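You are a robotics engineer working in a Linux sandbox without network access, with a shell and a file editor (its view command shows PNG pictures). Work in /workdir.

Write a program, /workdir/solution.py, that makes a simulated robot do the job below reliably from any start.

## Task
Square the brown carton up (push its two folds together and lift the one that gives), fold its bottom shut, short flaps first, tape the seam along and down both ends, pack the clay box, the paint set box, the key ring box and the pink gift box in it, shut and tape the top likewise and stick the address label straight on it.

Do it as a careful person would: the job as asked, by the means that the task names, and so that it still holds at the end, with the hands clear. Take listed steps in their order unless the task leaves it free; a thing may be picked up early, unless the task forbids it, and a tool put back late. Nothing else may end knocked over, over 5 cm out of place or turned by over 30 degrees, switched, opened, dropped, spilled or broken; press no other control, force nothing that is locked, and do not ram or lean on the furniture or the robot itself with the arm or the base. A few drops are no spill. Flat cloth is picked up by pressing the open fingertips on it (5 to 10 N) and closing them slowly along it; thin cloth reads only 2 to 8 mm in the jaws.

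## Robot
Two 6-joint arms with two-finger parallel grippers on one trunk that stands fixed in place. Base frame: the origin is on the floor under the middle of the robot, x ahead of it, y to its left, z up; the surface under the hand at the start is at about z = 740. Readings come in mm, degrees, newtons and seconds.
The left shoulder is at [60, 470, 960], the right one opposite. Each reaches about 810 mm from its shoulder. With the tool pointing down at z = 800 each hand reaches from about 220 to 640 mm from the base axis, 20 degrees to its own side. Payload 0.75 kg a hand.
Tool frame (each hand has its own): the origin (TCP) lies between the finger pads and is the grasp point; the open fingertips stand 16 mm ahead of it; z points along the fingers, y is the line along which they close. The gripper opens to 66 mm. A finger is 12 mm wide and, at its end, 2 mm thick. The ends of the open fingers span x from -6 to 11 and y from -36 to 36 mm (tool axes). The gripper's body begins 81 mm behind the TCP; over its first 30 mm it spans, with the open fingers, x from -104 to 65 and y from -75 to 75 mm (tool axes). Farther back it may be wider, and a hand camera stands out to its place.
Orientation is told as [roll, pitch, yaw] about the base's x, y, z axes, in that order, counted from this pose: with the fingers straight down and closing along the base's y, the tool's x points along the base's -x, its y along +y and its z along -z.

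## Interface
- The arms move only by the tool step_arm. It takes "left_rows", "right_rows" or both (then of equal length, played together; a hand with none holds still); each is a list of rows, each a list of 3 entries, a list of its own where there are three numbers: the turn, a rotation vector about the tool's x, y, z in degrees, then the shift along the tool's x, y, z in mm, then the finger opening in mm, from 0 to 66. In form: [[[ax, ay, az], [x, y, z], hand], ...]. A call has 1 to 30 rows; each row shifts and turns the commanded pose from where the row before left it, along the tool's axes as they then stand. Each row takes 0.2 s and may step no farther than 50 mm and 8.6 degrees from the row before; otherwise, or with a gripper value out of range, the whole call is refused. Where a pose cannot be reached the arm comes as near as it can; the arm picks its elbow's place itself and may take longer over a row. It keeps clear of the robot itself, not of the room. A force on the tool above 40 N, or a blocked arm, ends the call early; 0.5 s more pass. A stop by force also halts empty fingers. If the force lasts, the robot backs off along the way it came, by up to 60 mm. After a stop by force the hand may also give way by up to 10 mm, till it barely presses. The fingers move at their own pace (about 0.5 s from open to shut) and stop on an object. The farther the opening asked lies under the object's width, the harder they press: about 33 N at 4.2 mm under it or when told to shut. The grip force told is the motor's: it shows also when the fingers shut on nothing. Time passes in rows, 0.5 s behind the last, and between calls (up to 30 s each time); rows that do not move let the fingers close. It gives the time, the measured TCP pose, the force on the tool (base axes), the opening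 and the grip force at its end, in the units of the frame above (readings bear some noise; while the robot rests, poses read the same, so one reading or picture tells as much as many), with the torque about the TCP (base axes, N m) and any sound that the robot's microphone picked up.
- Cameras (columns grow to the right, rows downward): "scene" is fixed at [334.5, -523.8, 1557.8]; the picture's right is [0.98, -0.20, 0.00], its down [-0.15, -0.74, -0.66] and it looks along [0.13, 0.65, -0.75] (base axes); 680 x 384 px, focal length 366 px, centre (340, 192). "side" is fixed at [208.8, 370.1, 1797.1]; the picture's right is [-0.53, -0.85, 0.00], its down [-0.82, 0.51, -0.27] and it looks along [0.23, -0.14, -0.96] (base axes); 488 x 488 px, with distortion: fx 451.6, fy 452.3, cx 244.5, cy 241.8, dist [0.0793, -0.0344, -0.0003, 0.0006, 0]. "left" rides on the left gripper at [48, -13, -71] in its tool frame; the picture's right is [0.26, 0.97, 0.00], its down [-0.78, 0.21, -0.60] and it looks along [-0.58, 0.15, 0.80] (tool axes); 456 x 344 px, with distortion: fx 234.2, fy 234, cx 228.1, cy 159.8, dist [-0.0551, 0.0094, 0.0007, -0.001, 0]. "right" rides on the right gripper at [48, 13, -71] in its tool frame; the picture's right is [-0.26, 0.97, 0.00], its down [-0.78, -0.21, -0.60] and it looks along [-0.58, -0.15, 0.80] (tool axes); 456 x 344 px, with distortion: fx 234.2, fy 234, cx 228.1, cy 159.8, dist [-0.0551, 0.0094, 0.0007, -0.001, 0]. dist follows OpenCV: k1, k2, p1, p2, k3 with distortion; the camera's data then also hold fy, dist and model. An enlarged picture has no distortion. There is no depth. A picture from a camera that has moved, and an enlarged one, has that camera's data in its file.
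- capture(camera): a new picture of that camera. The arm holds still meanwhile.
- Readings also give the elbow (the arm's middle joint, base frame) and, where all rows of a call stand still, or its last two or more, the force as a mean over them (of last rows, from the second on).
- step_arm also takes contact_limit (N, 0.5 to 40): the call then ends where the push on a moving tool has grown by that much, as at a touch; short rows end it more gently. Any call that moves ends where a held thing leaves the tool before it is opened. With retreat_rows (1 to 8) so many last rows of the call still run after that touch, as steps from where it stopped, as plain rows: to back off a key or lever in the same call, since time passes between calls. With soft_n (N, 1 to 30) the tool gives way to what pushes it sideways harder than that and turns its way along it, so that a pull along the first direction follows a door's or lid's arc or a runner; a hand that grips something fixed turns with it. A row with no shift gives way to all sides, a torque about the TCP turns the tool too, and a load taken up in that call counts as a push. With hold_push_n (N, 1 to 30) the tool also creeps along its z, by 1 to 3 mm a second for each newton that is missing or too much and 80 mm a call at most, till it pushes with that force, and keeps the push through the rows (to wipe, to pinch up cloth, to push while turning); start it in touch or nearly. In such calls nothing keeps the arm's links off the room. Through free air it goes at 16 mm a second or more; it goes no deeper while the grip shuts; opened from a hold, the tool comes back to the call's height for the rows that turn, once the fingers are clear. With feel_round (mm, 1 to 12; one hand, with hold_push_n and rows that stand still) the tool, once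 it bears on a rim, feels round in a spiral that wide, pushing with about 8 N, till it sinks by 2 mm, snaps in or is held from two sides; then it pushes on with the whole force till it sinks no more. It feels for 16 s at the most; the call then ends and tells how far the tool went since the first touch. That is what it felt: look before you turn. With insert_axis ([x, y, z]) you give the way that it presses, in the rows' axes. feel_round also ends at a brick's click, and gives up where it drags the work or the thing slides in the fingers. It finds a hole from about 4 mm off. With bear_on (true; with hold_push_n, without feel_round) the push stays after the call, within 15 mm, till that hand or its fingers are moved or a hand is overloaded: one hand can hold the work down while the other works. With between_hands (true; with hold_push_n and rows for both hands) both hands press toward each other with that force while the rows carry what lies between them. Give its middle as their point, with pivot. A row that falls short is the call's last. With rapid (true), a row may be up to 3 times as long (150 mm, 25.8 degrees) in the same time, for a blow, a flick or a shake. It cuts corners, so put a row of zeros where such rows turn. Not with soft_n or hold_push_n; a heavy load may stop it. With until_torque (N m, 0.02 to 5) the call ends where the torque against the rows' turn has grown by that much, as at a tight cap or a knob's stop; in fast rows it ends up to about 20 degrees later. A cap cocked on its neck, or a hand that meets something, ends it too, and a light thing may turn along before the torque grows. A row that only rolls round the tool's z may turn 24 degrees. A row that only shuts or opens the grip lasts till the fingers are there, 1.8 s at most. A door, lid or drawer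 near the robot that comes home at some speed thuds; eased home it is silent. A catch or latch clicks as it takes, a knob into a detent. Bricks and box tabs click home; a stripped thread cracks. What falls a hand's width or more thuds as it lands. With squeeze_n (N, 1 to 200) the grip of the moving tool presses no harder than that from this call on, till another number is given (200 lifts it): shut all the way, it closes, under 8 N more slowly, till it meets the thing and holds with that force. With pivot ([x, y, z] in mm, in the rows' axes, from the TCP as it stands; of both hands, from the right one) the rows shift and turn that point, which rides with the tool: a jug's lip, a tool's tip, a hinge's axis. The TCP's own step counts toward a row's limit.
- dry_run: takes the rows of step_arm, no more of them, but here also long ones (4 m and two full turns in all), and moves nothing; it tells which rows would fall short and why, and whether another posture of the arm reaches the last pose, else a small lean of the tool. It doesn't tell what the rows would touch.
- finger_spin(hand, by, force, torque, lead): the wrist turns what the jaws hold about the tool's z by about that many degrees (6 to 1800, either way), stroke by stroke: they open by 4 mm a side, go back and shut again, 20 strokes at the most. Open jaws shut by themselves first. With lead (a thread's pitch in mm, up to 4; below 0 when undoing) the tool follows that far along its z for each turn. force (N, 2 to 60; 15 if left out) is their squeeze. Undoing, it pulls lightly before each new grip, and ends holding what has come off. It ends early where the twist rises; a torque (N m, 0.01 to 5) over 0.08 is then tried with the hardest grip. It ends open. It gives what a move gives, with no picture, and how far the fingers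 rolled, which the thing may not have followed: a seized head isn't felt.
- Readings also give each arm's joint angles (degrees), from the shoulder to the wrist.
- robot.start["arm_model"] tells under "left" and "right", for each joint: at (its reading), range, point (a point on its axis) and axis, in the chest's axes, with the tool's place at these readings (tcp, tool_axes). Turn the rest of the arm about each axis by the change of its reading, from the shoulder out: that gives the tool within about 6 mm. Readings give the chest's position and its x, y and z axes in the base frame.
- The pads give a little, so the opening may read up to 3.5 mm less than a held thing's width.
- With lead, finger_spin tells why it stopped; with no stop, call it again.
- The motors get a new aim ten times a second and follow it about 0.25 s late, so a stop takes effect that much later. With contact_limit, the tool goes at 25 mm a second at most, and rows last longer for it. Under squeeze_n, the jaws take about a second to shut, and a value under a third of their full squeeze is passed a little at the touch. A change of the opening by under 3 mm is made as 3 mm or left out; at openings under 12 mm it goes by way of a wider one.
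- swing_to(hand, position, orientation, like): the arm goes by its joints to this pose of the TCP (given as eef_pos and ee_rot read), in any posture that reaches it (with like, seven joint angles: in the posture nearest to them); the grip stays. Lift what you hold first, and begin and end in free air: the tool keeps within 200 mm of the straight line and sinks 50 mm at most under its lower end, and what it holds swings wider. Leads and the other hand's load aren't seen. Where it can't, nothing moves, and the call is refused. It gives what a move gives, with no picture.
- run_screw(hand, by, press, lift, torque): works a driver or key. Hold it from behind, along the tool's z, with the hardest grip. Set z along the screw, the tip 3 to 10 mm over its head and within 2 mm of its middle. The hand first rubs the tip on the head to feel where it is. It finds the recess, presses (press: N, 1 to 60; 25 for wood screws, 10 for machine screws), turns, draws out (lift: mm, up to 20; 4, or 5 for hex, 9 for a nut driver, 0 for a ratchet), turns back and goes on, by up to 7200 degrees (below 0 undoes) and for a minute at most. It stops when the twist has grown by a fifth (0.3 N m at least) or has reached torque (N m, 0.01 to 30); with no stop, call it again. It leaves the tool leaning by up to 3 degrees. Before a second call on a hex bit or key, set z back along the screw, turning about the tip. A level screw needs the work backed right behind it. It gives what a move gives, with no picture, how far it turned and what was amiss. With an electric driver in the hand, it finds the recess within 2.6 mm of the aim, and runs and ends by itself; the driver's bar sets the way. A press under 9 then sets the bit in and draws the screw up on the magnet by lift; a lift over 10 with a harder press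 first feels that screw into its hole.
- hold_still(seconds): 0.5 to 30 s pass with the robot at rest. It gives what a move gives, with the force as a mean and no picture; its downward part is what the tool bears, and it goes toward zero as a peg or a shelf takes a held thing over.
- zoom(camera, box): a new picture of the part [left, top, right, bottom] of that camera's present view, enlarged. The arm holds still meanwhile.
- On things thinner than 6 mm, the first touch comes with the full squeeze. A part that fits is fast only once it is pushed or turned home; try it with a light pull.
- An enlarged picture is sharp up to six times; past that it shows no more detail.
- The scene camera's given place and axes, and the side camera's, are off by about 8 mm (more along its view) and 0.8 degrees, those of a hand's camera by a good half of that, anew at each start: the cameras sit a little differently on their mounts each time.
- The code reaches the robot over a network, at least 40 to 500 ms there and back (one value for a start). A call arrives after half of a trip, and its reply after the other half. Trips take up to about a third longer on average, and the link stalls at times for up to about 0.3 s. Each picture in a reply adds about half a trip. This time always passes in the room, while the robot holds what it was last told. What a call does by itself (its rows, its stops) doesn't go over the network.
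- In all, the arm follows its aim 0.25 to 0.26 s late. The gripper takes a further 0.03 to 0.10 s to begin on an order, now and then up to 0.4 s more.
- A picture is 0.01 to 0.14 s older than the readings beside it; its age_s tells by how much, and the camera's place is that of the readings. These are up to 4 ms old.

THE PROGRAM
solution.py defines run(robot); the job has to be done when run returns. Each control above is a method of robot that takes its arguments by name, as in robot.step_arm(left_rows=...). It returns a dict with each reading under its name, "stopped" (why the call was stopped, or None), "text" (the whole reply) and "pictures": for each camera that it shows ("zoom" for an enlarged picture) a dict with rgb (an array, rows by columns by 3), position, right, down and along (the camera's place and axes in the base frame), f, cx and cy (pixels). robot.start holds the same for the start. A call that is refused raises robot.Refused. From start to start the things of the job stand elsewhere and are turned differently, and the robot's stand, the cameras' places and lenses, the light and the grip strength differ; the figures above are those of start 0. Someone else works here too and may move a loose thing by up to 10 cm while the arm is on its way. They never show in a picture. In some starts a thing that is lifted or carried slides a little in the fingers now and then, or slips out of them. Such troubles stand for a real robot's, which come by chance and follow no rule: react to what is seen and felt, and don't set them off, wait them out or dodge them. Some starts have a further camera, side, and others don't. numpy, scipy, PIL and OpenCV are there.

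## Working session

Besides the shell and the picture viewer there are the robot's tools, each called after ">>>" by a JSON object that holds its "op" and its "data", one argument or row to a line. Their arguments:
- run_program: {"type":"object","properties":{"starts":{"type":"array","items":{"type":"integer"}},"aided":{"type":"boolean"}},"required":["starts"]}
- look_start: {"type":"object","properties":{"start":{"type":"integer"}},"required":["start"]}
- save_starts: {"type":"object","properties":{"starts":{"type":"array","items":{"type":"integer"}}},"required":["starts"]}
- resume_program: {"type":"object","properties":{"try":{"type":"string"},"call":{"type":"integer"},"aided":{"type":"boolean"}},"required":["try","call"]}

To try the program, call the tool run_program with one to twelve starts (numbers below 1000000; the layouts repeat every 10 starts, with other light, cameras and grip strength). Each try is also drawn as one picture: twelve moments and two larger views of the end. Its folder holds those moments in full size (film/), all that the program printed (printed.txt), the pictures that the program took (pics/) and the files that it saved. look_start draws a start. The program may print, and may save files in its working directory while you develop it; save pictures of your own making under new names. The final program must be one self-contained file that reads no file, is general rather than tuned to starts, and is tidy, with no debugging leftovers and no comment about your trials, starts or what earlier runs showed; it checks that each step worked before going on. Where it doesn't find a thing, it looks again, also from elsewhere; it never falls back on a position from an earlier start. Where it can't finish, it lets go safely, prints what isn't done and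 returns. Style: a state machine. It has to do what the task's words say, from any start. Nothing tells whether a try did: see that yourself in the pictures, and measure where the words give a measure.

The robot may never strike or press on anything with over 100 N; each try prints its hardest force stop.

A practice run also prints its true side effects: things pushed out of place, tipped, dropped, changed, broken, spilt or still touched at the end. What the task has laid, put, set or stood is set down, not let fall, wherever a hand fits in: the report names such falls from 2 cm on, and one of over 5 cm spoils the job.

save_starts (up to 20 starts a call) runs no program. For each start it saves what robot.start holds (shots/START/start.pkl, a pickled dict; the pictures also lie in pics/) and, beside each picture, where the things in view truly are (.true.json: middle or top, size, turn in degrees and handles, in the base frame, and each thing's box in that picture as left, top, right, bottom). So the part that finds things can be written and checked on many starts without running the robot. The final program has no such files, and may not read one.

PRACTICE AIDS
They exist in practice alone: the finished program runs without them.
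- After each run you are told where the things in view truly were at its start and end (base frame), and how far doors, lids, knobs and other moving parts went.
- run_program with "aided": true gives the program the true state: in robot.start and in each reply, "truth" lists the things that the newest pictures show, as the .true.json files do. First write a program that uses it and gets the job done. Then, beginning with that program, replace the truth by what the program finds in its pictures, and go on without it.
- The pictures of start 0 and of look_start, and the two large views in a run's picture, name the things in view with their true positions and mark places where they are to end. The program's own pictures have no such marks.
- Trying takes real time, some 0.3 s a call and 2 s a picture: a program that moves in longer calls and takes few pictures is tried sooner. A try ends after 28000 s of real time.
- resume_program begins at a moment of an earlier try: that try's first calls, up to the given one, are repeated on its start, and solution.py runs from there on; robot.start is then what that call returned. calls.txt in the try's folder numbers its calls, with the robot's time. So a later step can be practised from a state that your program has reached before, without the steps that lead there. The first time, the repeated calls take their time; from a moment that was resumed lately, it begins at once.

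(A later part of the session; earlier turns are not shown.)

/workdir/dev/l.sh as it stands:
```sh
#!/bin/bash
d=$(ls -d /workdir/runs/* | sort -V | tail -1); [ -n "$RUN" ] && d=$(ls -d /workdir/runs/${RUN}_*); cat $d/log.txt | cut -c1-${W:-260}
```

```bash
cd /workdir/dev; cat geo.py plan.py fold.py gun.py tt.py t55.py
```

```text
def lattice(lo, hi, step=14):
    ax = [np.linspace(a, b, max(2, int((b-a)/step)+2)) for a, b in zip(lo, hi)]
    P = np.stack(np.meshgrid(*ax), -1).reshape(-1, 3)
    return P[((P == lo) | (P == hi)).sum(1) >= 2]
def finger_cloud():
    out = []
    for z in (16, 8, 0, -10, -20, -32, -45, -58, -72):
        t = min(1, (16-z)/62)
        for x in np.linspace(-6-20*t, 6+28*t, 3):
            out += [(x, 0, z), (x, 2+27*t, z)]
    return np.array(out)
FINGER = finger_cloud()
BODY = np.vstack([lattice((-30, -76, -100), (22, 76, -72)), lattice((-104, -27, -135), (-30, 27, -88)), lattice((38, -25, -87), (62, 25, -61)),
                  lattice((-35, -35, -225), (38, 35, -100), 22)])
def hand_cloud(jaw):
    f = FINGER+Y*jaw/2
    return np.vstack([f, f*A(1, -1, 1), BODY])
class Block:
    def __init__(s, centre, size, R=np.eye(3)):
        s.c = np.asarray(centre, float); s.half = np.asarray(size, float)/2; s.R = R
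    def distance(s, P):
        d = np.abs((P-s.c)@s.R)-s.half
        return np.linalg.norm(np.maximum(d, 0), axis=-1)+np.minimum(d.max(-1), 0)
def clearance(p, R, jaw, blocks, skip=0):
    P = hand_cloud(jaw); P = P[P[:, 2] <= 16-skip]@R.T+p
    return min(b.distance(P).min() for b in blocks)
TABLE = Block((1000, 0, 700), (1440, 1600, 80))
STAND = Block((0, 0, 435), (400, 1400, 800))
def at(P, R, local):
    return (np.asarray(P, float)-R@np.asarray(local, float), R)
def arm_cloud(h, q):
    p, R, el, wr = fk(h, q, True)
    return np.linspace(wr, el, 8)
def best_pose(h, point, local, jaw, blocks, want, spread=60, skip=30, rolls=range(0, 360, 15), pen=0.1):
    res = []
    for a in range(0, spread+1, 8):
        for b in range(0, 360, 20 if a else 360):
            B = aimx(want, A(.1, .2, 1)); d = B@rot(Z, b)@rot(X, a)@Z
            for roll in rolls:
                R = aimx(d, A(.001, 0, 1))@rot(Z, roll); p, _ = at(point, R, local)
                for q in ik(h, p, R):
                    if margin(q) < 10 or abs(q[3]) > 110 or abs(q[4]) < 18: continue
                    c = min(clearance(p, R, jaw, blocks, skip), min(k.distance(arm_cloud(h, q)).min() for k in blocks)-35)
                    res.append((c-pen*a, c, d, roll, q, R))
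    return sorted(res, key=lambda r: -r[0])
def hand_balls(jaw):
    """the hand as spheres [x, y, z, radius] in the tool frame"""
    b = [(2*k, s*(jaw/2+1+4.2*k), 12-19*k, 7+7.5*k) for s in (-1, 1) for k in (0, .5, 1, 1.7, 2.4, 3.2)]
    b += [(-4, y, -88, 29) for y in (-56, -28, 0, 28, 56)]
    b += [(-80, 0, -112, 36), (-48, 0, -108, 33), (50, -10, -74, 22), (50, 10, -74, 22), (0, 0, -125, 44), (0, 0, -165, 44), (0, 0, -205, 44)]
    return np.array(b)
def arm_balls(h, q, jaw, held=None):
    p, R, elbow, wrist = fk(h, q, True); b = hand_balls(jaw)
    if held is not None: b = np.vstack([b, held])
    links = np.vstack([np.linspace(wrist, elbow, 8)[1:], np.linspace(elbow, SH[h], 7)[1:-1]])
    return np.vstack([b[:, :3]@R.T+p, links]), np.append(b[:, 3], np.full(len(links), 42.)), wrist
class Space:
    """joint space of one arm among blocks and the other arm"""
    def __init__(s, h, jaw, blocks, other, held=None, off=0):
        s.h, s.jaw, s.held, s.other, s.off = h, jaw, held, other, off
        s.c, s.R, s.half = (np.array([getattr(b, k) for b in blocks]) for k in ('c', 'R', 'half'))
    def room(s, q):
        P, r, wrist = arm_balls(s.h, q, s.jaw, s.held)
        if margin(q-s.off) < 2 or q[2] > 170 or q[2] < 20 or abs(q[4]) < 12 or (wrist[0] < 265 and wrist[2] < 912): return -1e3
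        d = np.abs((P-s.c[:, None])@s.R)-s.half[:, None]
        d = np.linalg.norm(np.maximum(d, 0), axis=-1)+np.minimum(d.max(-1), 0)
        e = np.linalg.norm(P[:, None]-s.other[0], axis=-1)-s.other[1]-10
        return min((d-r).min(), (e-r[:, None]).min())
    def steps(s, a, b):
        return np.linspace(a, b, 2+int(np.abs(b-a)@A(10, 10, 7, 4, 4, 2)/22))[1:]
    def open(s, a, b, ok):
        qs = s.steps(a, b)
        return all(ok(q) for k in (4, 2, 6, 0, 1, 3, 5, 7) for q in qs[k::8])
    def path(s, a, b, gap=22):
        ends = [(q, s.room(q)) for q in (a, b)]
        ok = lambda q: s.room(q) > min([gap]+[c-2+np.abs(q-e).max()*.8 for e, c in ends])
        if s.open(a, b, ok): return [a, b]
        rng = np.random.default_rng(0); trees = [[[a]], [[b]]]
        for i in range(1500):
            mine, theirs = trees[i % 2], trees[1-i % 2]
            k = rng.random(); q = a+(b-a)*k+rng.normal(size=6)*A(14, 18, 22, 16, 18, 16)*(1+i/300)-A(0, 12, 6, 0, 0, 0)
            near = lambda tree, q: min(tree, key=lambda w: np.abs(w[-1]-q).sum())
            w = near(mine, q); q = w[-1]+(q-w[-1])*min(1, (6+30*rng.random())/np.abs(q-w[-1]).max())
            if not s.open(w[-1], q, ok): continue
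            mine.append(w+[q]); v = near(theirs, q)
            if s.open(q, v[-1], ok):
                way = w+[q]+v[::-1]; way = way[::-1] if i % 2 else way
                out, j = [a], 0
                while j < len(way)-1:
                    j = next(k for k in range(len(way)-1, j, -1) if k == j+1 or s.open(way[j], way[k], ok)); out.append(way[j])
                return out
        raise Unreachable(f'no free way for the {s.h} arm')
def space(g, h, jaw=None, blocks=None):
    a, o = g.arm[h], g.arm[OTHER[h]]
    return Space(h, a.jaw if jaw is None else jaw, g.blocks() if blocks is None else blocks, arm_balls(o.side, o.qd, o.jaw, o.held), a.held, a.off)
OTHER = {'left': 'right', 'right': 'left'}
Arm.held = None
def joint_rows(h, way, jaw, step=42, turn=7.5):
    rows = []
    for a, b in zip(way, way[1:]):
        ps = [fk(h, q) for q in np.linspace(a, b, 9)]
        n = max(max(np.linalg.norm(u[0]-v[0])/step, np.linalg.norm(rotvec(u[1].T@v[1]))/turn) for u, v in zip(ps, ps[1:]))*8
        rows += [fk(h, q)+(jaw,) for q in np.linspace(a, b, 1+math.ceil(max(n, np.abs(b-a).max()/12, 1e-3)))[1:]]
    return rows
def go(g, h, p, R, jaw=None, **kw):
    a = g.arm[h]; jaw = a.jaw if jaw is None else jaw
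    qs = [q for q in ik(h, p, R) if q[4]*a.qd[4] > 0 and margin(q-a.off) > 2]
    if not qs: raise Unreachable(f'{h} {p} {R[:,2]} {ik(h, p, R)}')
    S = space(g, h, max(jaw, a.jaw)); t = time.process_time()
    way = S.path(a.qd, qs[0]); g.log('  go', h, len(way), 'room %.0f %.0f' % (S.room(a.qd), S.room(qs[0])), 'cpu %.1f' % (time.process_time()-t), qs[0])
    return g.play({h: joint_rows(h, way, jaw, **kw)})
Rig.go = go
Rig.extra = []
ROOM = [TABLE, STAND, Block((755, 350, 873), (230, 420, 270)), Block((500, 760, 1000), (2000, 260, 2000))]
Rig.blocks = lambda g: ROOM+[Block((495, -250, 778), (120, 118, 76)), Block((430, -250, 815), (40, 76, 4))]+g.extra
def carton_block(O, e, top=992):
    return Block(A(O[0], O[1], (740+top)/2), (227, 157, top-740), np.column_stack([e, np.cross(Z, e), Z]))
def sin(d): return math.sin(math.radians(d))
def cos(d): return math.cos(math.radians(d))
def push_pose(H, n, al, r, t, flip=1, out=0, side=0):
    """closed fingertips on a flap hinged at H with outward normal n"""
    e = np.cross(Z, n); R = aimx(-n*sin(t)-Z*cos(t), flip*e)
    d = out+3.5+2*abs(sin(90-t-al))
    return at(H+n*(d*cos(al)-r*sin(al))+Z*(r*cos(al)+d*sin(al))+e*side, R, (0, 0, 16))+(0,)
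def fork_pose(H, n, w, al, r=45, out=0, side=0, t=65, psi=35):
    """open jaws: inner tip on the end flap, outer pad on the long flap at side w"""
    f = -n*cos(psi)-w*sin(psi); R = aimx(f*sin(t)-Z*cos(t), -Z)
    s = np.sign(R[:, 1]@w); d = out+3.5+6*abs(sin(90-t-al))
    return at(H+n*(d*cos(al)-r*sin(al))+Z*(r*cos(al)+d*sin(al))+w*(78.5-66*cos(psi)+side), R, (0, -s*33, 16))+(66,)
def frame(g):
    """standing carton from truth: centre on the table, unit vector toward the 'left' end, unit vector toward the back wall"""
    c = g.truth['brown carton']; e = rot(Z, c['yaw']+180)@X; w = np.cross(e, Z)
    return A(*c['centre'][:2], 0)+w*76.75, e, w
def two_pose(H, n, al, r, t, out=0, side=0, flip=1):
    """open jaws, both tips on the flap"""
    R = aimx(-n*sin(t)-Z*cos(t), -flip*(n*cos(t)-Z*sin(t))); d = out+3.5+6*abs(sin(90-t-al))
    return at(H+n*(d*cos(al)-r*sin(al))+Z*(r*cos(al)+d*sin(al))+np.cross(Z, n)*side, R, (0, 0, 16))+(66,)
def straddle(H, n, c, depth, jaw, flip=1, roll=12, side=0):
    """jaws astride the end wall hinged at H; their middle lies c inside it"""
    R = aim(-Z, flip*n); R = R@rot(Y, roll)
    return at(H-n*c-Z*depth+np.cross(Z, n)*side, R, (0, 0, 16))+(jaw,)
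PIVOT = A(-194, 33.5, -15); NIP = A(0, 0, 8); GUN_MASS = .55; GUN_COM = A(-120, 50, -3)
def gun_axes(t, lean):
    gx = -Z*cos(lean)-t*sin(lean); gz = np.cross(Z, t)
    return np.column_stack([gx, np.cross(gz, gx), gz])
def gun_in_tool(slant):
    return rot(Y, slant)@np.column_stack([Z, -Y, X])
def gun_tool(C, G, slant):
    return at(C+G@PIVOT, G@gun_in_tool(slant).T, NIP)
def gun_state(g, h='right', log=True):
    """gun pose in the tool frame from truth, taking gy = -tool y"""
    t = g.truth['red tape gun']; p, R = g.pose(h)
    v = R.T@(A(*t['centre'])-A(*t['handles'][0]))
    sl = math.degrees(math.atan2(v[0], v[2]))
    inpl = math.degrees(math.atan2(-v[1], math.hypot(v[0], v[2])))-10.25
    Gt = gun_in_tool(sl)@rot(Z, inpl)
    Ot = R.T@(A(*t['centre'])-p) - Gt@A(-141.5, 50.5, 0)
    if log: g.log('    gun slant %.1f inplane %.1f' % (sl, inpl), 'pivot in gun', Gt.T@(NIP-Ot), 'open', g.r[h+'_opening'], 'roller', p+R@Ot, 'seen' if 'red tape gun' in g.seen else 'STALE')
    if 'DRY' in os.environ: Gt = gun_in_tool(70); Ot = NIP-Gt@PIVOT
    return Ot, Gt
def gun_balls(Ot, Gt):
    b = np.array([(0, 5, 0, 36), (-35, 15, 0, 38), (-110, 58, 0, 66), (-180, 33, 0, 30), (-280, 33, 0, 24)], float)
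    b[:, :3] = b[:, :3]@Gt.T+Ot
    return b
def gun_arc(Cr, G, k, slant, yaw=0):
    c = Cr+G@A(10, 0, -29); K = rot(G[:, 1], k)
    p, R = gun_tool(c+K@(Cr-c), K@G, slant)
    return at(p+R@NIP, rot(Z, yaw)@R, NIP)
def peek(g, cam='side'):
    g.snap('x', cam=cam); os.remove(f's{g.k:03d}_x.jpg')
class T:
    def __init__(s, g, ds=-3):
        s.g = g; g.snap('s', cam='side'); os.remove(f's{g.k:03d}_s.jpg'); O, s.t, s.w = frame(g); s.O = O+s.t*ds
        s.Gt = gun_in_tool(53); s.Ot = Z*12-s.Gt@A(-225, 34.5, -10); g.arm['right'].point = s.Ot
    def pose(s, x, z, lean, w=0):
        R = gun_axes(s.t, lean)@s.Gt.T
        return (s.O+s.t*x+s.w*w+Z*(920.5+z)-R@s.Ot, R)
    def look(s, n, at=-100, size=260, cam='scene'):
        g = s.g; g.call('hold_still', seconds=.5); g.snap(n, cam='side'); os.remove(f's{g.k:03d}_{n}.jpg')
        f = g.f; g.f = open(os.devnull, 'w'); o, Gt = gun_state(g); g.f = f; p, R = g.pose('right'); c = p+R@o-s.O; gx = (R@Gt)[:, 0]
        g.log(g.n, n, 'roller s %.1f w %.1f z %.1f lean %.1f' % (c@s.t, c@s.w, c[2]-920.5, math.degrees(math.atan2(-gx@s.t, -gx[2]))), 'err', np.array([s.t, s.w, Z])@(p-g.goal('right')[0]), 'carton', g.truth['brown carton']['centre'])
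        g.snap(n, s.O+s.t*at+Z*900, size, cam=cam)
def setup(robot, run, name):
    g = begin(robot, run, name); k = T(g)
    if 'DRY' in os.environ: k.O, k.t, k.w = A(421, -42, 0), rot(Z, 141)@X, -rot(Z, 141)@Y; k.Gt = gun_in_tool(70); k.Ot = NIP-k.Gt@PIVOT; g.truth['red tape gun'] = dict(centre=[455,-405,769],yaw=0,handles=[[361,-422,769]])
    else: k.Ot, k.Gt = gun_state(g)
    g.arm['right'].point = k.Ot; g.arm['right'].held = gun_balls(k.Ot, k.Gt)
    mv = lambda *w, **kw: g.move('right', *w, **dict(dict(step=5, turn=2), **kw))
    def st(*w, **kw):
        mv(*w, **kw); p, R = g.pose('right'); c = p+R@k.Ot-k.O
        g.log(g.n, 's %.1f w %.1f z %.1f' % (c@k.t, c@k.w, c[2]-920.5), g.arm['right'].push)
    return g, k, k.t, k.w, k.pose, mv, st
def run(robot):
    g, k, t, w, P, mv, st = setup(robot, '062', 'near')
    g.arm['right'].load = (.66, g.arm['right'].load[1])
    def Q(s, z, lean, w, yaw, roll=0):
        p, R = P(s, z, lean, w); return at(p+R@k.Ot, rot(t, roll)@rot(Z, yaw)@R, k.Ot)
    heard = lambda: 'heard' in g.r['text'] and 'rip' in g.r['text'].split('heard')[-1]
    def wall(sg, L, y, roll):
        zs = (-10, -28, -46)[::sg]
        mv(Q(sg*136, zs[0], L, 0, y, roll), step=8); mv(Q(sg*127, zs[0], L, 0, y, roll), step=2)
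        for z in zs:
            st(Q(sg*125, z, L, 0, y, roll)+(0, -sg*t*4))
            for f in range(6, 21, 1):
                mv(Q(sg*125, z, L, 0, y, roll)+(0, -sg*t*f))
                if heard(): break
            g.log('Z', z, 'f', f, g.r['right_opening']); k.look('w', sg*110, 250, 'side' if sg > 0 else 'scene')
    pL, RL = g.goal('left'); g.move('left', (pL, RL, 66, -Z*24))
    g.play({'right': [g.goal('right')+(0,)]*3}, squeeze_n=20); g.log(g.r['right_grip_force'])
    wall(-1, -60, -2, 0)
    st(P(-135, 0, -55, 0)+(0, t*0), P(-135, 24, -25, 0), P(-112, 26, -5, 0), turn=3, step=6)
    k.look('over'); k.Ot, k.Gt = gun_state(g)
    st(P(-108, 12, 0, 0)+(0, -Z*10))
    for s in range(-92, -19, 18): st(P(s, 12, 0, 0))
    pL, RL = g.goal('left'); g.move('left', (pL, RL, 66, Z*0), (pL+Z*40,), (pL+Z*60+w*170,))
    for s in range(-2, 110, 18): st(P(s, 12, s*.3, 0))
    st(P(106, 12, 50, 0))
    u = rot(Z, 74)@X; R2 = aimx(-Z*cos(42)-u*sin(42), u); p2 = at(k.O+Z*920.5-t*5+w*15, R2, (0, 0, 16))[0]
    g.extra = [carton_block(k.O, t, 922)]; g.go('left', p2+Z*35+w*40, R2, 0); g.move('left', (p2+Z*8,)); g.move('left', (p2, R2, 0, -Z*24), step=5); k.look('hold', 0, 400); g.ang()
    g.save('hold')
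    st(P(104, 26, 52, 0)+(0, t*0), P(132, 26, 58, 0))
    wall(1, 76, -2, 12*np.sign((rot(t, 12)@-w)[2]))
    st(P(138, -4, 62, 0)+(0, t*0)); st(P(190, 30, 52, 0), step=8)
    k.look('down', 0, 400, 'side'); k.look('down', 0, 400); g.save('done')
```

>>> {"op": "resume_program", "data": {
  "try": "runs/062_start9",
  "call": 188,
  "aided": true
}}

```text
start 9: the program ran to its end; ended at 422 s after 101 calls; force stops 0; side effects: carton back bottom is still touched; ca gun is still touched; picture: runs/073_start9/film.png
truly, at the start (base frame, mm): brown carton middle [430.0, 100.0, 742.0], turned -90.0 degrees; clay box middle [344.0, 476.0, 765.0], turned 67.0 degrees; brown carton inside top [385.0, 100.0, 818.0], turned -90.0 degrees; paint set box middle [415.0, 441.0, 763.0], turned 60.0 degrees; key ring box middle [487.0, 406.0, 761.0], turned 70.0 degrees; pink gift box middle [559.0, 371.0, 767.0], turned 57.0 degrees; address label middle [469.0, -250.0, 815.0], turned -90.0 degrees; brown carton back bottom flap middle [341.0, -50.0, 751.0], turned to 0.0 degrees (shut 90.0, open 0.0); brown carton back wall middle [430.0, -50.0, 751.0], turned to 178.0 degrees (shut 90.0, open 0.0); brown carton front bottom flap middle [341.0, 100.0, 742.0], turned to 0.0 degrees (shut 90.0, open 0.0); brown carton left bottom flap middle [345.0, 135.0, 748.0], turned to 0.0 degrees (shut 90.0, open 0.0); order ware board middle [449.0, 419.0, 744.0], turned 64.0 degrees; brown carton left wall middle [430.0, 135.0, 748.0], turned to 2.0 degrees (shut 90.0, open 0.0); door lever middle [89.0, 671.0, 1021.0], turned to -0.0 degrees (shut 0.0, open 40.0); brown carton back top flap middle [519.0, -50.0, 751.0], turned to 0.0 degrees (shut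 90.0, open 0.0); brown carton front top flap middle [519.0, 100.0, 742.0], turned to 0.0 degrees (shut 90.0, open 0.0)
truly, at the end (base frame, mm): brown carton middle [373.0, -100.0, 866.0], turned -39.0 degrees; clay box middle [344.0, 476.0, 765.0], turned 67.0 degrees; brown carton inside top [421.0, -41.0, 911.0], turned -39.0 degrees; paint set box middle [415.0, 441.0, 763.0], turned 60.0 degrees; key ring box middle [487.0, 406.0, 761.0], turned 70.0 degrees; pink gift box middle [559.0, 371.0, 767.0], turned 57.0 degrees; address label middle [469.0, -250.0, 815.0], turned -90.0 degrees; brown carton back bottom flap middle [451.0, -15.0, 917.0], turned to 90.6 degrees (shut 90.0, open 0.0); brown carton front bottom flap middle [397.0, -71.0, 917.0], turned to 90.3 degrees (shut 90.0, open 0.0); brown carton left bottom flap middle [366.0, 3.0, 908.0], turned to 97.1 degrees (shut 90.0, open 0.0); red tape gun middle [205.0, 127.0, 1064.0], turned -40.0 degrees; brown carton back wall middle [475.0, 14.0, 866.0], turned to 92.6 degrees (shut 90.0, open 0.0); brown carton right bottom flap middle [482.0, -89.0, 908.0], turned to 98.4 degrees (shut 90.0, open 0.0); brown carton left wall middle [338.0, 28.0, 866.0], turned to 87.4 degrees (shut 90.0, open 0.0); brown carton right wall middle [511.0, -114.0, 866.0], turned to 87.4 degrees (shut 90.0, open 0.0); brown carton back top flap middle [475.0, 14.0, 778.0], turned to 0.2 degrees (shut 90.0, open 0.0)
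truly, parts that move: brown carton back bottom flap turns from 90 (shut) to 0 (open) degrees: 0 at the start, 0 to 90.6 on the way, 90.6 at the end; brown carton back wall turns from 90 (shut) to 0 (open) degrees: 178 at the start, 92.6 to 178 on the way, 92.6 at the end; brown carton front bottom flap turns from 90 (shut) to 0 (open) degrees: 0 at the start, 0 to 90.5 on the way, 90.3 at the end; brown carton left bottom flap turns from 90 (shut) to 0 (open) degrees: 0 at the start, 0 to 97.5 on the way, 97.1 at the end; brown carton left wall turns from 90 (shut) to 0 (open) degrees: 2 at the start, 2 to 87.4 on the way, 87.4 at the end; door lever turns from 0 (shut) to 40 (open) degrees: -0 at the start, -0 to -0 on the way, -0 at the end; brown carton back top flap turns from 90 (shut) to 0 (open) degrees: 0 at the start, 0 to 0.6 on the way, 0.2 at the end; brown carton front top flap turns from 90 (shut) to 0 (open) degrees: 0 at the start, 0 to 0 on the way, 0 at the end
CKPT hold 240
CKPT done 289
```

```bash
cd /workdir/dev; ./l.sh | cut -c1-150; python3 mos.py 4 380 's0*.jpg'
```

```text
    gun slant 70.8 inplane -0.1 pivot in gun [-192.    33.6  -13.4] open 21.9 roller [ 533.2 -132.2  875.8] seen
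26.4
194 s -128.1 w -1.3 z -50.7 [-3.1  2.5  0. ]
  NOTE 196 heard: rip
Z -46 f 7 21.9
198 w roller s -128.0 w -1.4 z -51.9 lean -59.0 err [-2.  -2.3 -2.1] carton [372.0, -100.0, 866.0]
200 s -128.0 w -2.1 z -36.4 [-3.1  2.5  0. ]
  NOTE 204 heard: rip
Z -28 f 9 21.9
206 w roller s -128.0 w 0.6 z -36.3 lean -58.1 err [-1.6  0.  -1.5] carton [372.0, -100.0, 866.0]
208 s -127.7 w -0.4 z -20.1 [-3.1  2.5  0. ]
  NOTE 211 heard: rip
Z -10 f 8 21.9
213 w roller s -127.9 w 1.7 z -16.1 lean -58.6 err [-0.8  1.1 -2.3] carton [372.0, -100.0, 866.0]
216 s -108.7 w 2.2 z 25.5 [0. 0. 0.]
218 over roller s -109.5 w 4.5 z 25.4 lean -6.3 err [-2.5  1.9 -2.2] carton [372.0, -100.0, 866.0]
    gun slant 69.8 inplane 0.2 pivot in gun [-191.4   34.3  -14.2] open 21.9 roller [ 510.5 -106.6  945.9] seen
  NOTE 220 heard: rip
220 s -106.6 w 1.2 z 9.3 [  0.   0. -10.]
  NOTE 221 heard: rip
221 s -91.2 w 1.2 z 8.5 [  0.   0. -10.]
  NOTE 222 heard: rip
222 s -73.0 w 1.6 z 9.2 [  0.   0. -10.]
  NOTE 223 heard: rip
223 s -55.0 w 1.6 z 9.2 [  0.   0. -10.]
  NOTE 224 heard: rip
224 s -36.2 w 0.8 z 9.1 [  0.   0. -10.]
  NOTE 225 heard: rip
225 s -17.7 w 1.4 z 9.3 [  0.   0. -10.]
  NOTE 227 heard: rip
227 s 1.0 w 2.1 z 8.8 [  0.   0. -10.]
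  NOTE 228 heard: rip
228 s 19.5 w 1.5 z 9.1 [  0.   0. -10.]
229 s 36.0 w 2.8 z 9.6 [  0.   0. -10.]
  NOTE 230 heard: rip
230 s 50.5 w 2.6 z 10.0 [  0.   0. -10.]
  NOTE 231 heard: rip
231 s 66.9 w 1.7 z 9.6 [  0.   0. -10.]
  NOTE 232 heard: rip
232 s 81.6 w 1.9 z 10.4 [  0.   0. -10.]
  NOTE 233 heard: rip
233 s 99.4 w 1.7 z 10.5 [  0.   0. -10.]
234 s 104.8 w 0.5 z 9.2 [  0.   0. -10.]
  go left 3 room 22 20 cpu 0.0 [ 37.   44.5  48.6  40.6  73.7 -76.1]
239 hold roller s 104.9 w -3.3 z 9.9 lean 51.5 err [ 1.9  2.1 -5.3] carton [373.0, -100.0, 866.0]
    T [373.0, -100.0, 866.0] yaw -39.0 tilt 90 Bbf=90 Btf=0 Bw=92 fbf=90 lbf=97 lw=87 rbf=98 rw=87
CKPT hold 240
241 s 138.6 w 1.6 z 18.0 [0. 0. 0.]
244 s 122.1 w -1.5 z -25.1 [ 3.1 -2.5  0. ]
  NOTE 250 heard: rip
Z -10 f 11 21.9
252 w roller s 123.6 w -6.1 z -27.9 lean 72.6 err [-9.2  3.6 -4.8] carton [373.0, -100.0, 866.0]
254 s 120.5 w -1.4 z -36.0 [ 3.1 -2.5  0. ]
  NOTE 259 heard: rip
Z -28 f 10 21.9
261 w roller s 123.6 w -6.1 z -43.9 lean 72.6 err [-9.9  3.2 -3.9] carton [373.0, -100.0, 866.0]
263 s 121.1 w -0.7 z -53.4 [ 3.1 -2.5  0. ]
Z -46 f 20 23.8
280 w roller s 123.0 w -10.1 z -85.3 lean 65.1 err [-22.5   8.1  -4.7] carton [373.0, -100.0, 866.0]
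282 s 141.9 w -0.2 z -16.2 [-0.  0.  0.]
  NOTE 283 heard: snap
283 s 194.7 w -0.3 z 23.2 [-0.  0.  0.]
285 down roller s 222.3 w -7.5 z 2.6 lean 39.9 err [-1.1  0.3 -1.1] carton [373.0, -100.0, 866.0]
288 down roller s 223.6 w -5.7 z 2.3 lean 39.7 err [-1.1  0.3 -1.4] carton [373.0, -100.0, 866.0]
CKPT done 289
/workdir/runs/073_start9 10 (1045, 1520, 3)
```

View /workdir/pics/m.png

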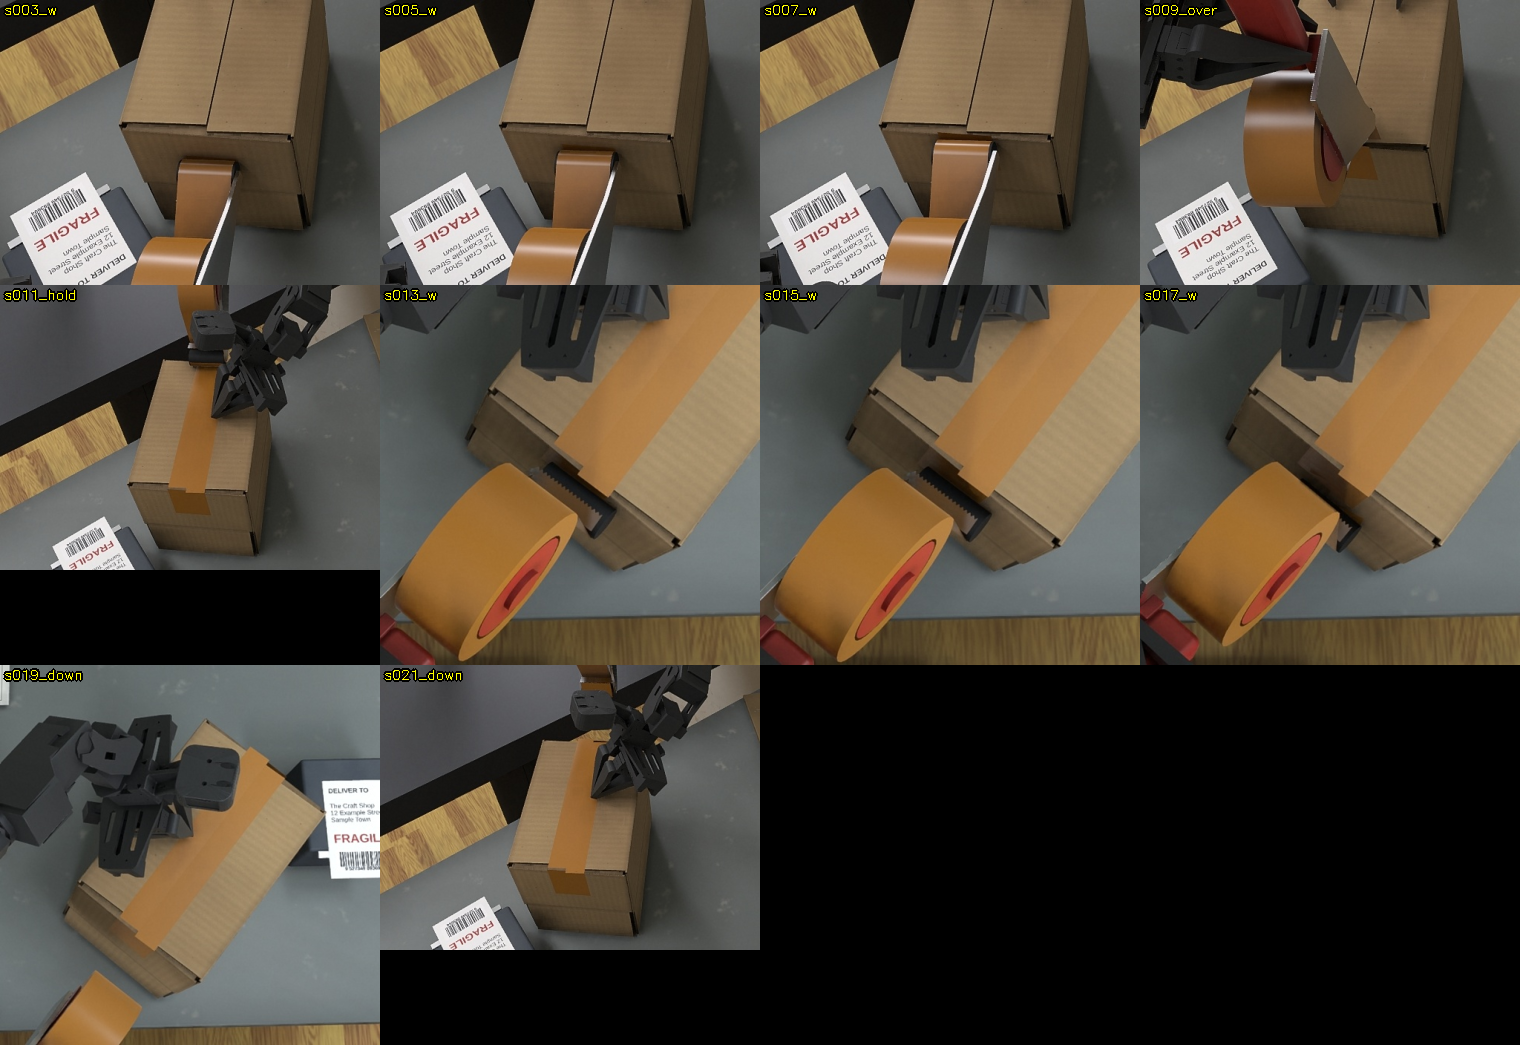

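```bash
cd /workdir/dev; for f in t10 t13 t16 t17 t22 t23 t27 t43; do echo "## $f"; cat $f.py; done
```

```text
## t10
def run(robot):
    g = begin(robot); C = A(430, 40, 800)
    # slide the carton toward the robot and to the left with two fingertips
    R0 = DOWN
    g.swing('left', *tip(A(430, 130, 800), R0)); g.swing('right', *tip(A(430, -80, 800), R0))
    g.move2([tip(A(430, 130, 747), R0)], [tip(A(430, -80, 750), R0)], step=8); g.rep('press')
    g.move2([tip(A(380, 190, 747), R0)], [tip(A(380, -20, 750), R0)], step=8); g.rep('slid')
    g.move2([tip(A(380, 190, 820), R0)], [tip(A(380, -20, 820), R0)], step=12)
    g.snap('slid', C, 520); g.ang()
    c = g.truth['brown carton']; G = rot(Z, c['yaw']+90); O = A(*c['centre'][:2], 0)
    RL = G@rot(X, -15)@DOWN; RR = G@rot(X, 15)@DOWN
    L = lambda y, z: at(O+G@A(0, y, z), RL, (0, 33, 16))
    Rr = lambda y, z: at(O+G@A(0, y, z), RR, (0, -33, 16))
    g.move2([L(116, 800), L(116, 755)], [Rr(-266, 800), Rr(-266, 755)], step=12)
    g.move2([L(116, 740)], [Rr(-266, 747.5)], step=4); g.rep('down')
    g.snap('down', C, 520); g.ang()
    g.save('touch'); g.O, g.G = O, G
    for d in (8, 16, 24, 32, 40):
        ok = g.move2([L(116-d, 740+d*.05)], [Rr(-266+d, 747.5+d*.15)], step=3); g.rep(f'd{d}')
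        g.snap(f'd{d}', C, 520); g.ang()
        if not ok or abs(g.truth['brown carton back wall']['now']) < 170: break
    g.snap('r', cam='right'); g.snap('l', cam='left')
## t13
def run(robot):
    g = begin(robot, '018', 'touch'); C = A(420, 60, 820)
    c = g.truth['brown carton']; G = rot(Z, c['yaw']+90); O = A(*c['centre'][:2], 0)
    L = lambda y, z, x=0, t=28: at(O+G@A(x, y, z), G@rot(X, -t)@DOWN, (0, -2, 16))+(0,)
    Rr = lambda y, z, x=0, t=15: at(O+G@A(x, y, z), G@rot(X, t)@DOWN, (0, -33, 16))
    def look(n): g.rep(n); g.snap(n, C, 600); g.ang()
    g.move('left', (g.goal('left')[0]+Z*30,), L(118, 775), L(118, 743), step=8)
    g.move2([L(116-8, 742.5)], [Rr(-266+8, 748.5)], step=3)
    g.move2([L(116-26, 743, -5)], [Rr(-266+26, 753, -6)], step=3); look('squeeze')
    def both(th):
        t = math.radians(th); sq = np.interp(th, [2, 15, 35, 60, 90], [26, 26, 18, 10, 6]); sh = -np.interp(th, [15, 90], [0, 60])
        r = 150-np.interp(th, [10, 45], [0, 16])
        return (L(110-sq+sh, 743+sq*.08, -sq*.3, t=np.interp(th, [40, 90], [28, 44])),
                Rr(-110-r*math.cos(t)-3*math.sin(t)+sq+sh, 744+r*math.sin(t)+sq*.3, -sq*.4, t=np.interp(th, [8, 45, 90, 140], [15, 40, 45, 25])))
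    for a, b in ((2, 15), (15, 35), (35, 60), (60, 90)):
        w = [both(t) for t in np.linspace(a, b, 11)[1:]]
        g.move2([x[0] for x in w], [x[1] for x in w], n=1); look(f'th{b}')
    g.save('sq')
    w = [both(t) for t in np.linspace(90, 104, 7)[1:]]
    g.move2([(x[0][0]+A(0, 3*i, 0), x[0][1]) for i, x in enumerate(w)], [x[1] for x in w], n=1); look('th104')
    g.move('left', (g.goal('left')[0]+A(0, 60, 70),), (g.goal('left')[0]+A(0, 140, 130),), step=12); look('leftoff')
    g.save('off')
    g.move('right', *[both(t)[1] for t in np.arange(108, 131, 4)], step=12); look('th130')
    g.move('right', *[both(t)[1] for t in np.arange(126, 70, -4)], step=12); look('back')
## t16
def run(robot):
    g = begin(robot, '021', 'off'); C = A(400, 100, 820)
    def look(n): g.rep(n, 'right'); g.snap(n, C, 600); g.ang(); g.log(g.truth['brown carton left wall'].get('now'), g.truth['brown carton right wall'].get('now'))
    g.swing('left', A(300, 480, 1050), DOWN)
    def corner(th, dz=0, out=3, r=146):
        c = g.truth['brown carton']; G = rot(Z, c['yaw']+90); O = A(*c['centre'][:2], 0)
        t = math.radians(th); P = A(-6, -110-r*math.cos(t)-out*math.sin(t), 743.5+r*math.sin(t)-out*math.cos(t)+dz)
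        return at(O+G@P, G@rot(X, 45)@DOWN, (0, -33, 16))+(66,)
    g.move('right', *[corner(t, np.interp(t, [104, 130, 150], [-12, -10, -6])) for t in np.linspace(106, 132, 7)], step=15); look('132')
    g.move('right', *[corner(t, -2) for t in np.linspace(128, 100, 8)], step=15); look('100')
    g.save('b100')
    for i in range(5):
        p, R = g.goal('right'); g.move('right', (p+A(0, -10, 3),), step=3); look('out')
    p, R = g.goal('right'); g.move('right', (p+A(0, -40, 50),), step=10); look('free')
    g.call('hold_still', seconds=15); look('later')
    g.save('free')
## t17
def run(robot):
    g = begin(robot, '027', 'free'); C = A(400, 60, 860)
    def look(n): g.rep(n, 'left'); g.snap(n, C, 620); g.ang()
    c = g.truth['brown carton']; G = rot(Z, c['yaw']+90); b = g.truth['brown carton back wall']
    P = A(*b['centre'])+G@A(-47, 0, 0)
    R0 = G@aimx(X, Y); R1 = rot(Y, 8)@R0
    g.swing('right', A(300, -350, 1050), DOWN)
    g.swing('left', P-G@X*110+Z*100, R0, like=A(60, 0, 120, 80, 90, 0))
    g.move('left', tip(P-G@X*95+Z*5, R1)+(40,), tip(P, R1), tip(P, rot(Y, 5)@R0), step=12); look('in')
    g.grip('left', 0); look('shut')
    g.move('left', tip(P+A(-10, 20, 30), rot(Y, 5)@R0), step=8); look('lift')
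    g.move('left', tip(A(400, 80, 980), rot(Y, 45)@R0), step=12, turn=4); look('45')
    g.move('left', tip(A(455, 80, 945), rot(Y, 90)@R0), step=12, turn=4); look('90')
    g.move('left', tip(A(455, 80, 912), rot(Y, 90)@R0), step=4); look('down')
    g.grip('left', 24); look('open')
    g.move('left', tip(A(455, 80, 945), rot(Y, 90)@R0), tip(A(455, 100, 1010), rot(X, -25)@rot(Y, 90)@R0), step=10); look('free')
    g.snap('s', C, 500, cam='side'); g.ang(); g.tr('carton')
    g.save('stand')
## t22
def run(robot):
    g = begin(robot, '029', 'stand'); C = A(400, 40, 930)
    def look(n): g.rep(n); g.snap(n, C, 480, cam='side'); g.ang()
    P = A(379, 211, 908); RL = rot(Z, -15.7)@DOWN
    g.move('left', tip(P+Z*105, RL)+(30,), tip(P, RL), step=12); g.grip('left', 0); look('held')
    Q = A(400, 141.5, 908)
    g.move('left', tip(P+Z*10, RL), tip(Q+Z*10, RL), tip(Q, RL), step=8, turn=3); look('moved')
    g.save('held')
    H = A(400, -80, 913.5); n = -Y; w = X
    s = fork_pose(H, n, w, 0, out=14, side=15)
    g.swing('right', s[0]+Z*70-Y*30, s[1], like=A(50, 0, 100, 30, 70, 90))
    g.move('right', s, fork_pose(H, n, w, 0, out=14), step=8); look('at')
    g.move('left', tip(Q, DOWN), turn=2)
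    g.move('right', fork_pose(H, n, w, 0, out=2, side=-3), step=6); look('sq')
    last = 0
    for al in (25, 50, 75):
        g.move('right', *[fork_pose(H, n, w, a, out=-3, side=-3-min(a, 20)*.3) for a in np.arange(last+5, al+1, 5)]); look(f'a{al}'); last = al
    g.move('right', *[fork_pose(H, n, w, a, out=5, side=3) for a in np.arange(70, 20, -5)], fork_pose(H, n, w, 0, out=50, side=3)); look('back')
    g.save('first')
    fl = 1
    g.move('right', push_pose(H, n, 10, 50, 35, fl, out=50), push_pose(H, n, 30, 40, 35, fl)); look('on')
    last = 30
    for al in (90, 110, 130):
        g.move('right', *[push_pose(H, n, a, 40, np.interp(a, [90, 130], [35, 22]), fl, out=-2) for a in np.arange(last+5, al+1, 5)]); look(f'b{al}')
        g.move('right', *[push_pose(H, n, a, 40, 35, fl) for a in np.arange(al-5, 45, -5)]); look(f'r{al}'); last = 50
    g.save('free')
## t23
def run(robot):
    g = begin(robot, '035', 'free'); C = A(400, 40, 930)
    def look(n): g.rep(n); g.snap(n, C, 480, cam='side'); g.ang()
    O, e, w = frame(g)
    g.move('right', (g.goal('right')[0]+A(0, -40, 80),))
    g.grip('left', 24); g.move('left', (g.goal('left')[0]+Z*50,), (g.goal('left')[0]+A(-20, 100, 130),))
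    RR = aimx(-Z*cos(10)+e*sin(10), e); P = O-w*76.75-e*5+Z*914
    g.swing('right', *tip(P+Z*110-e*40, aimx(-Z*cos(25)+e*sin(25), e)), like=A(50, 0, 100, 30, 70, 120))
    g.move('right', tip(P+Z*100-e*40, aimx(-Z*cos(25)+e*sin(25), e))+(24,), tip(P+Z*60-e*10, aimx(-Z*cos(20)+e*sin(20), e)), tip(P, RR), step=12); g.grip('right', 0); look('held')
    H = O+e*110+Z*913.5
    g.move('left', push_pose(H, e, 0, 90, 40, 1, out=40), push_pose(H, e, 0, 45, 40, 1, out=6)); look('at')
    g.move('left', *[push_pose(H, e, a, np.interp(a, [0, 60], [45, 40]), np.interp(a, [0, 90, 140], [40, 35, 18]), 1, out=-3) for a in np.arange(5, 146, 5)]); look('in')
    g.move('left', *[push_pose(H, e, a, 40, np.interp(a, [0, 90, 140], [40, 35, 18]), 1) for a in np.arange(140, 40, -10)], push_pose(H, e, 20, 80, 40, 1, out=80)); look('out')
    g.save('shorts')
    O2 = A(410, 0, 0); T = rot(Z, 62)
    path = [tip(O+(O2-O)*k+rot(Z, 62*k)@(P-O)+Z*dz, rot(Z, 62*k)@RR) for k, dz in ((0, 10), (.25, 10), (.5, 10), (.75, 10), (1, 10), (1, 0))]
    g.move('right', *path, step=10, turn=3); g.grip('right', 24)
    g.move('right', (g.goal('right')[0]+Z*90,)); look('turned')
    g.save('turned')
    g.log(frame(g)); O, e, w = O2, T@e, T@w
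    def both(al, r=50, out=0, t=50): return [two_pose(O+s*w*75+Z*917, s*w, al, r, t, out, flip=1) for s in (1, -1)]
    def go(ws, **kw): g.move2([x[0] for x in ws], [x[1] for x in ws], **kw)
    g.move('right', (g.goal('right')[0]-w*80+Z*10,))
    s = both(0, 100, 40)
    g.swing('left', *s[0][:2], like=A(30, 0, 100, 30, 70, 0)); g.swing('right', *s[1][:2], like=A(30, 0, 100, 30, 70, 0))
    go([s, both(0, out=10)]); look('lat')
    last = 0
    for al in (40, 95):
        go([both(a, out=-6) for a in np.arange(last+5, al+1, 5)]); look(f'l{al}'); last = al
    g.save('longs')
    go([both(a) for a in np.arange(85, 20, -10)]); look('rel')
    g.save('rel')
## t27
def run(robot):
    g = begin(robot, '038', 'c0'); C = A(400, 40, 930)
    def look(n): g.snap(n, C, 480, cam='side'); g.log(n, 't', g.r['time_s'], [g.truth['brown carton '+k]['now'] for k in ('left bottom flap', 'right bottom flap', 'front bottom flap', 'back bottom flap', 'left wall') if 'brown carton '+k in g.truth], g.arm['left'].force, g.arm['right'].force, g.arm['left'].opening, g.arm['right'].opening)
    look('start')
    O, e, w = frame(g)
    P = lambda s, c, d, jaw: straddle(O+s*e*110+Z*913.5, s*e, c, d, jaw, s, roll=-10, side=-15*s)
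    def go(*ws): g.move2([P(1, *x) for x in ws], [P(-1, *x) for x in ws], step=12)
    go((-5, -70, 66), (9, -25, 66)); look('over')
    for o in (18, 12, 0):
        go((9, 32, 66)); look('down')
        go((4, 32, o), (4, 32, o), (4, 32, o), (4, 32, o)); look(f'shut{o}')
        go((9, 32, 66), (9, 32, 66), (9, -25, 66)); look('rest')
        g.save(f'o{o}')
## t43
def run(robot):
    g = begin(robot, '040', 'o0'); C = A(400, -20, 930)
    def look(n): g.rep(n); g.snap(n, C, 480, cam='side'); g.ang()
    O, e, w = frame(g); g.extra = [carton_block(O, e)]
    g.move2([(g.goal('left')[0]+Z*70,)], [(g.goal('right')[0]+Z*70,)])
    g.go('left', A(380, 300, 1060), DOWN)
    RR = aimx(-Z*cos(10)+e*sin(10), e); P = O-w*76.75-e*5+Z*930
    g.go('right', *tip(P+Z*85-e*40, aimx(-Z*cos(25)+e*sin(25), e)), 24)
    g.move('right', tip(P+Z*45-e*10, aimx(-Z*cos(20)+e*sin(20), e)), tip(P, RR), step=12); g.grip('right', 0)
    O2 = A(420, -45, 0); da = 140-math.degrees(math.atan2(e[1], e[0])); T = rot(Z, da)
    path = [tip(O+(O2-O)*k+rot(Z, da*k)@(P-O)+Z*dz, rot(Z, da*k)@RR) for k, dz in ((0, 6), (.25, 6), (.5, 6), (.75, 6), (1, 6), (1, 0))]
    g.move('right', *path, step=10, turn=3); g.grip('right', 24)
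    g.move('right', (g.goal('right')[0]+Z*75,)); look('turned')
    O, e, w = frame(g) if 'DRY' not in os.environ else (O2, T@e, T@w); g.log(O, e)
    g.extra = [carton_block(O, e)]
    def both(al, r=50, out=0, f=0):
        F = -f*(w*cos(al)+Z*sin(al)); lw = np.interp(al, [0, 90], [29, 42]); d = out+5.5
        RL = aim(-w*sin(lw)-(Z*cos(25)+e*sin(25))*cos(lw), w)
        return [tip(O+w*(75+d*cos(al)-r*sin(al))+Z*(917+r*cos(al)+d*sin(al)), RL)+(0, F), two_pose(O-w*75+Z*917, -w, al, r, 40, out, flip=-1)+(F-2*w*(F@w),)]
    def go(ws, **kw): g.move2([x[0] for x in ws], [x[1] for x in ws], **kw)
    s = both(0, 62, 24)
    g.go('right', *s[1][:3]); g.go('left', *s[0][:3])
    go([both(0, out=10)]); look('lat')
    last = 0
    for al in (20, 50, 92):
        go([both(a, out=-2, f=min(9, a/4)) for a in np.arange(last+4, al+1, 4)]); look(f'l{al}'); last = al
    go([both(a) for a in np.arange(85, 20, -10)]); look('rel')
    g.extra = [carton_block(O, e, 975)]; t = e
    g.move2([(g.goal('left')[0]+w*20+Z*35,)], [(g.goal('right')[0]-w*40+Z*40,)])
    g.go('right', A(400, -400, 950), rot(Z, 170)@DOWN)
    RL = aimx(-Z*cos(35)-t*sin(35), t); P = O+t*35
    g.go('left', *tip(P+Z*1000, RL), 66)
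    g.move('left', tip(P+Z*965, RL), tip(P+Z*921, RL)+(66, -Z*18), step=8); look('astride')
    g.save('astride'); g.extra = [carton_block(O, e, 925)]
    if 'DRY' in os.environ: g.truth['red tape gun'] = dict(centre=[455,-405,769],yaw=0,handles=[[361,-422,769]])
    G = np.eye(3); Cr = A(455, -405, 769)-G@A(-141.5, 50.5, 0); a = g.arm['right']
    p, R = gun_arc(Cr, G, 0, 88, -6)
    g.go('right', p-R[:, 2]*70, R, 50); g.move('right', (p, R), step=10); g.settle('right'); g.grip('right', 0); g.rep('grip', 'right')
    peek(g); gun_state(g)
    Gt = gun_in_tool(56); Ot = NIP-Gt@PIVOT
    a.load = (.33, NIP)
    g.move('right', *[gun_arc(Cr, G, k, max(56, 88-k), -6-k*.12) for k in range(5, 51, 5)], step=12)
    peek(g); gun_state(g)
    a.load = (GUN_MASS, Ot+Gt@GUN_COM); a.held = gun_balls(Ot, Gt)
    g.move('right', (g.goal('right')[0]+Z*60,), step=10)
    peek(g); gun_state(g)
    g.go('right', *gun_tool(O-t*120-w*150+Z*930, gun_axes(t, 0), 56), step=30, turn=5); peek(g); gun_state(g); g.snap('gun', O+Z*1000, 700)
    g.save('ready')
```

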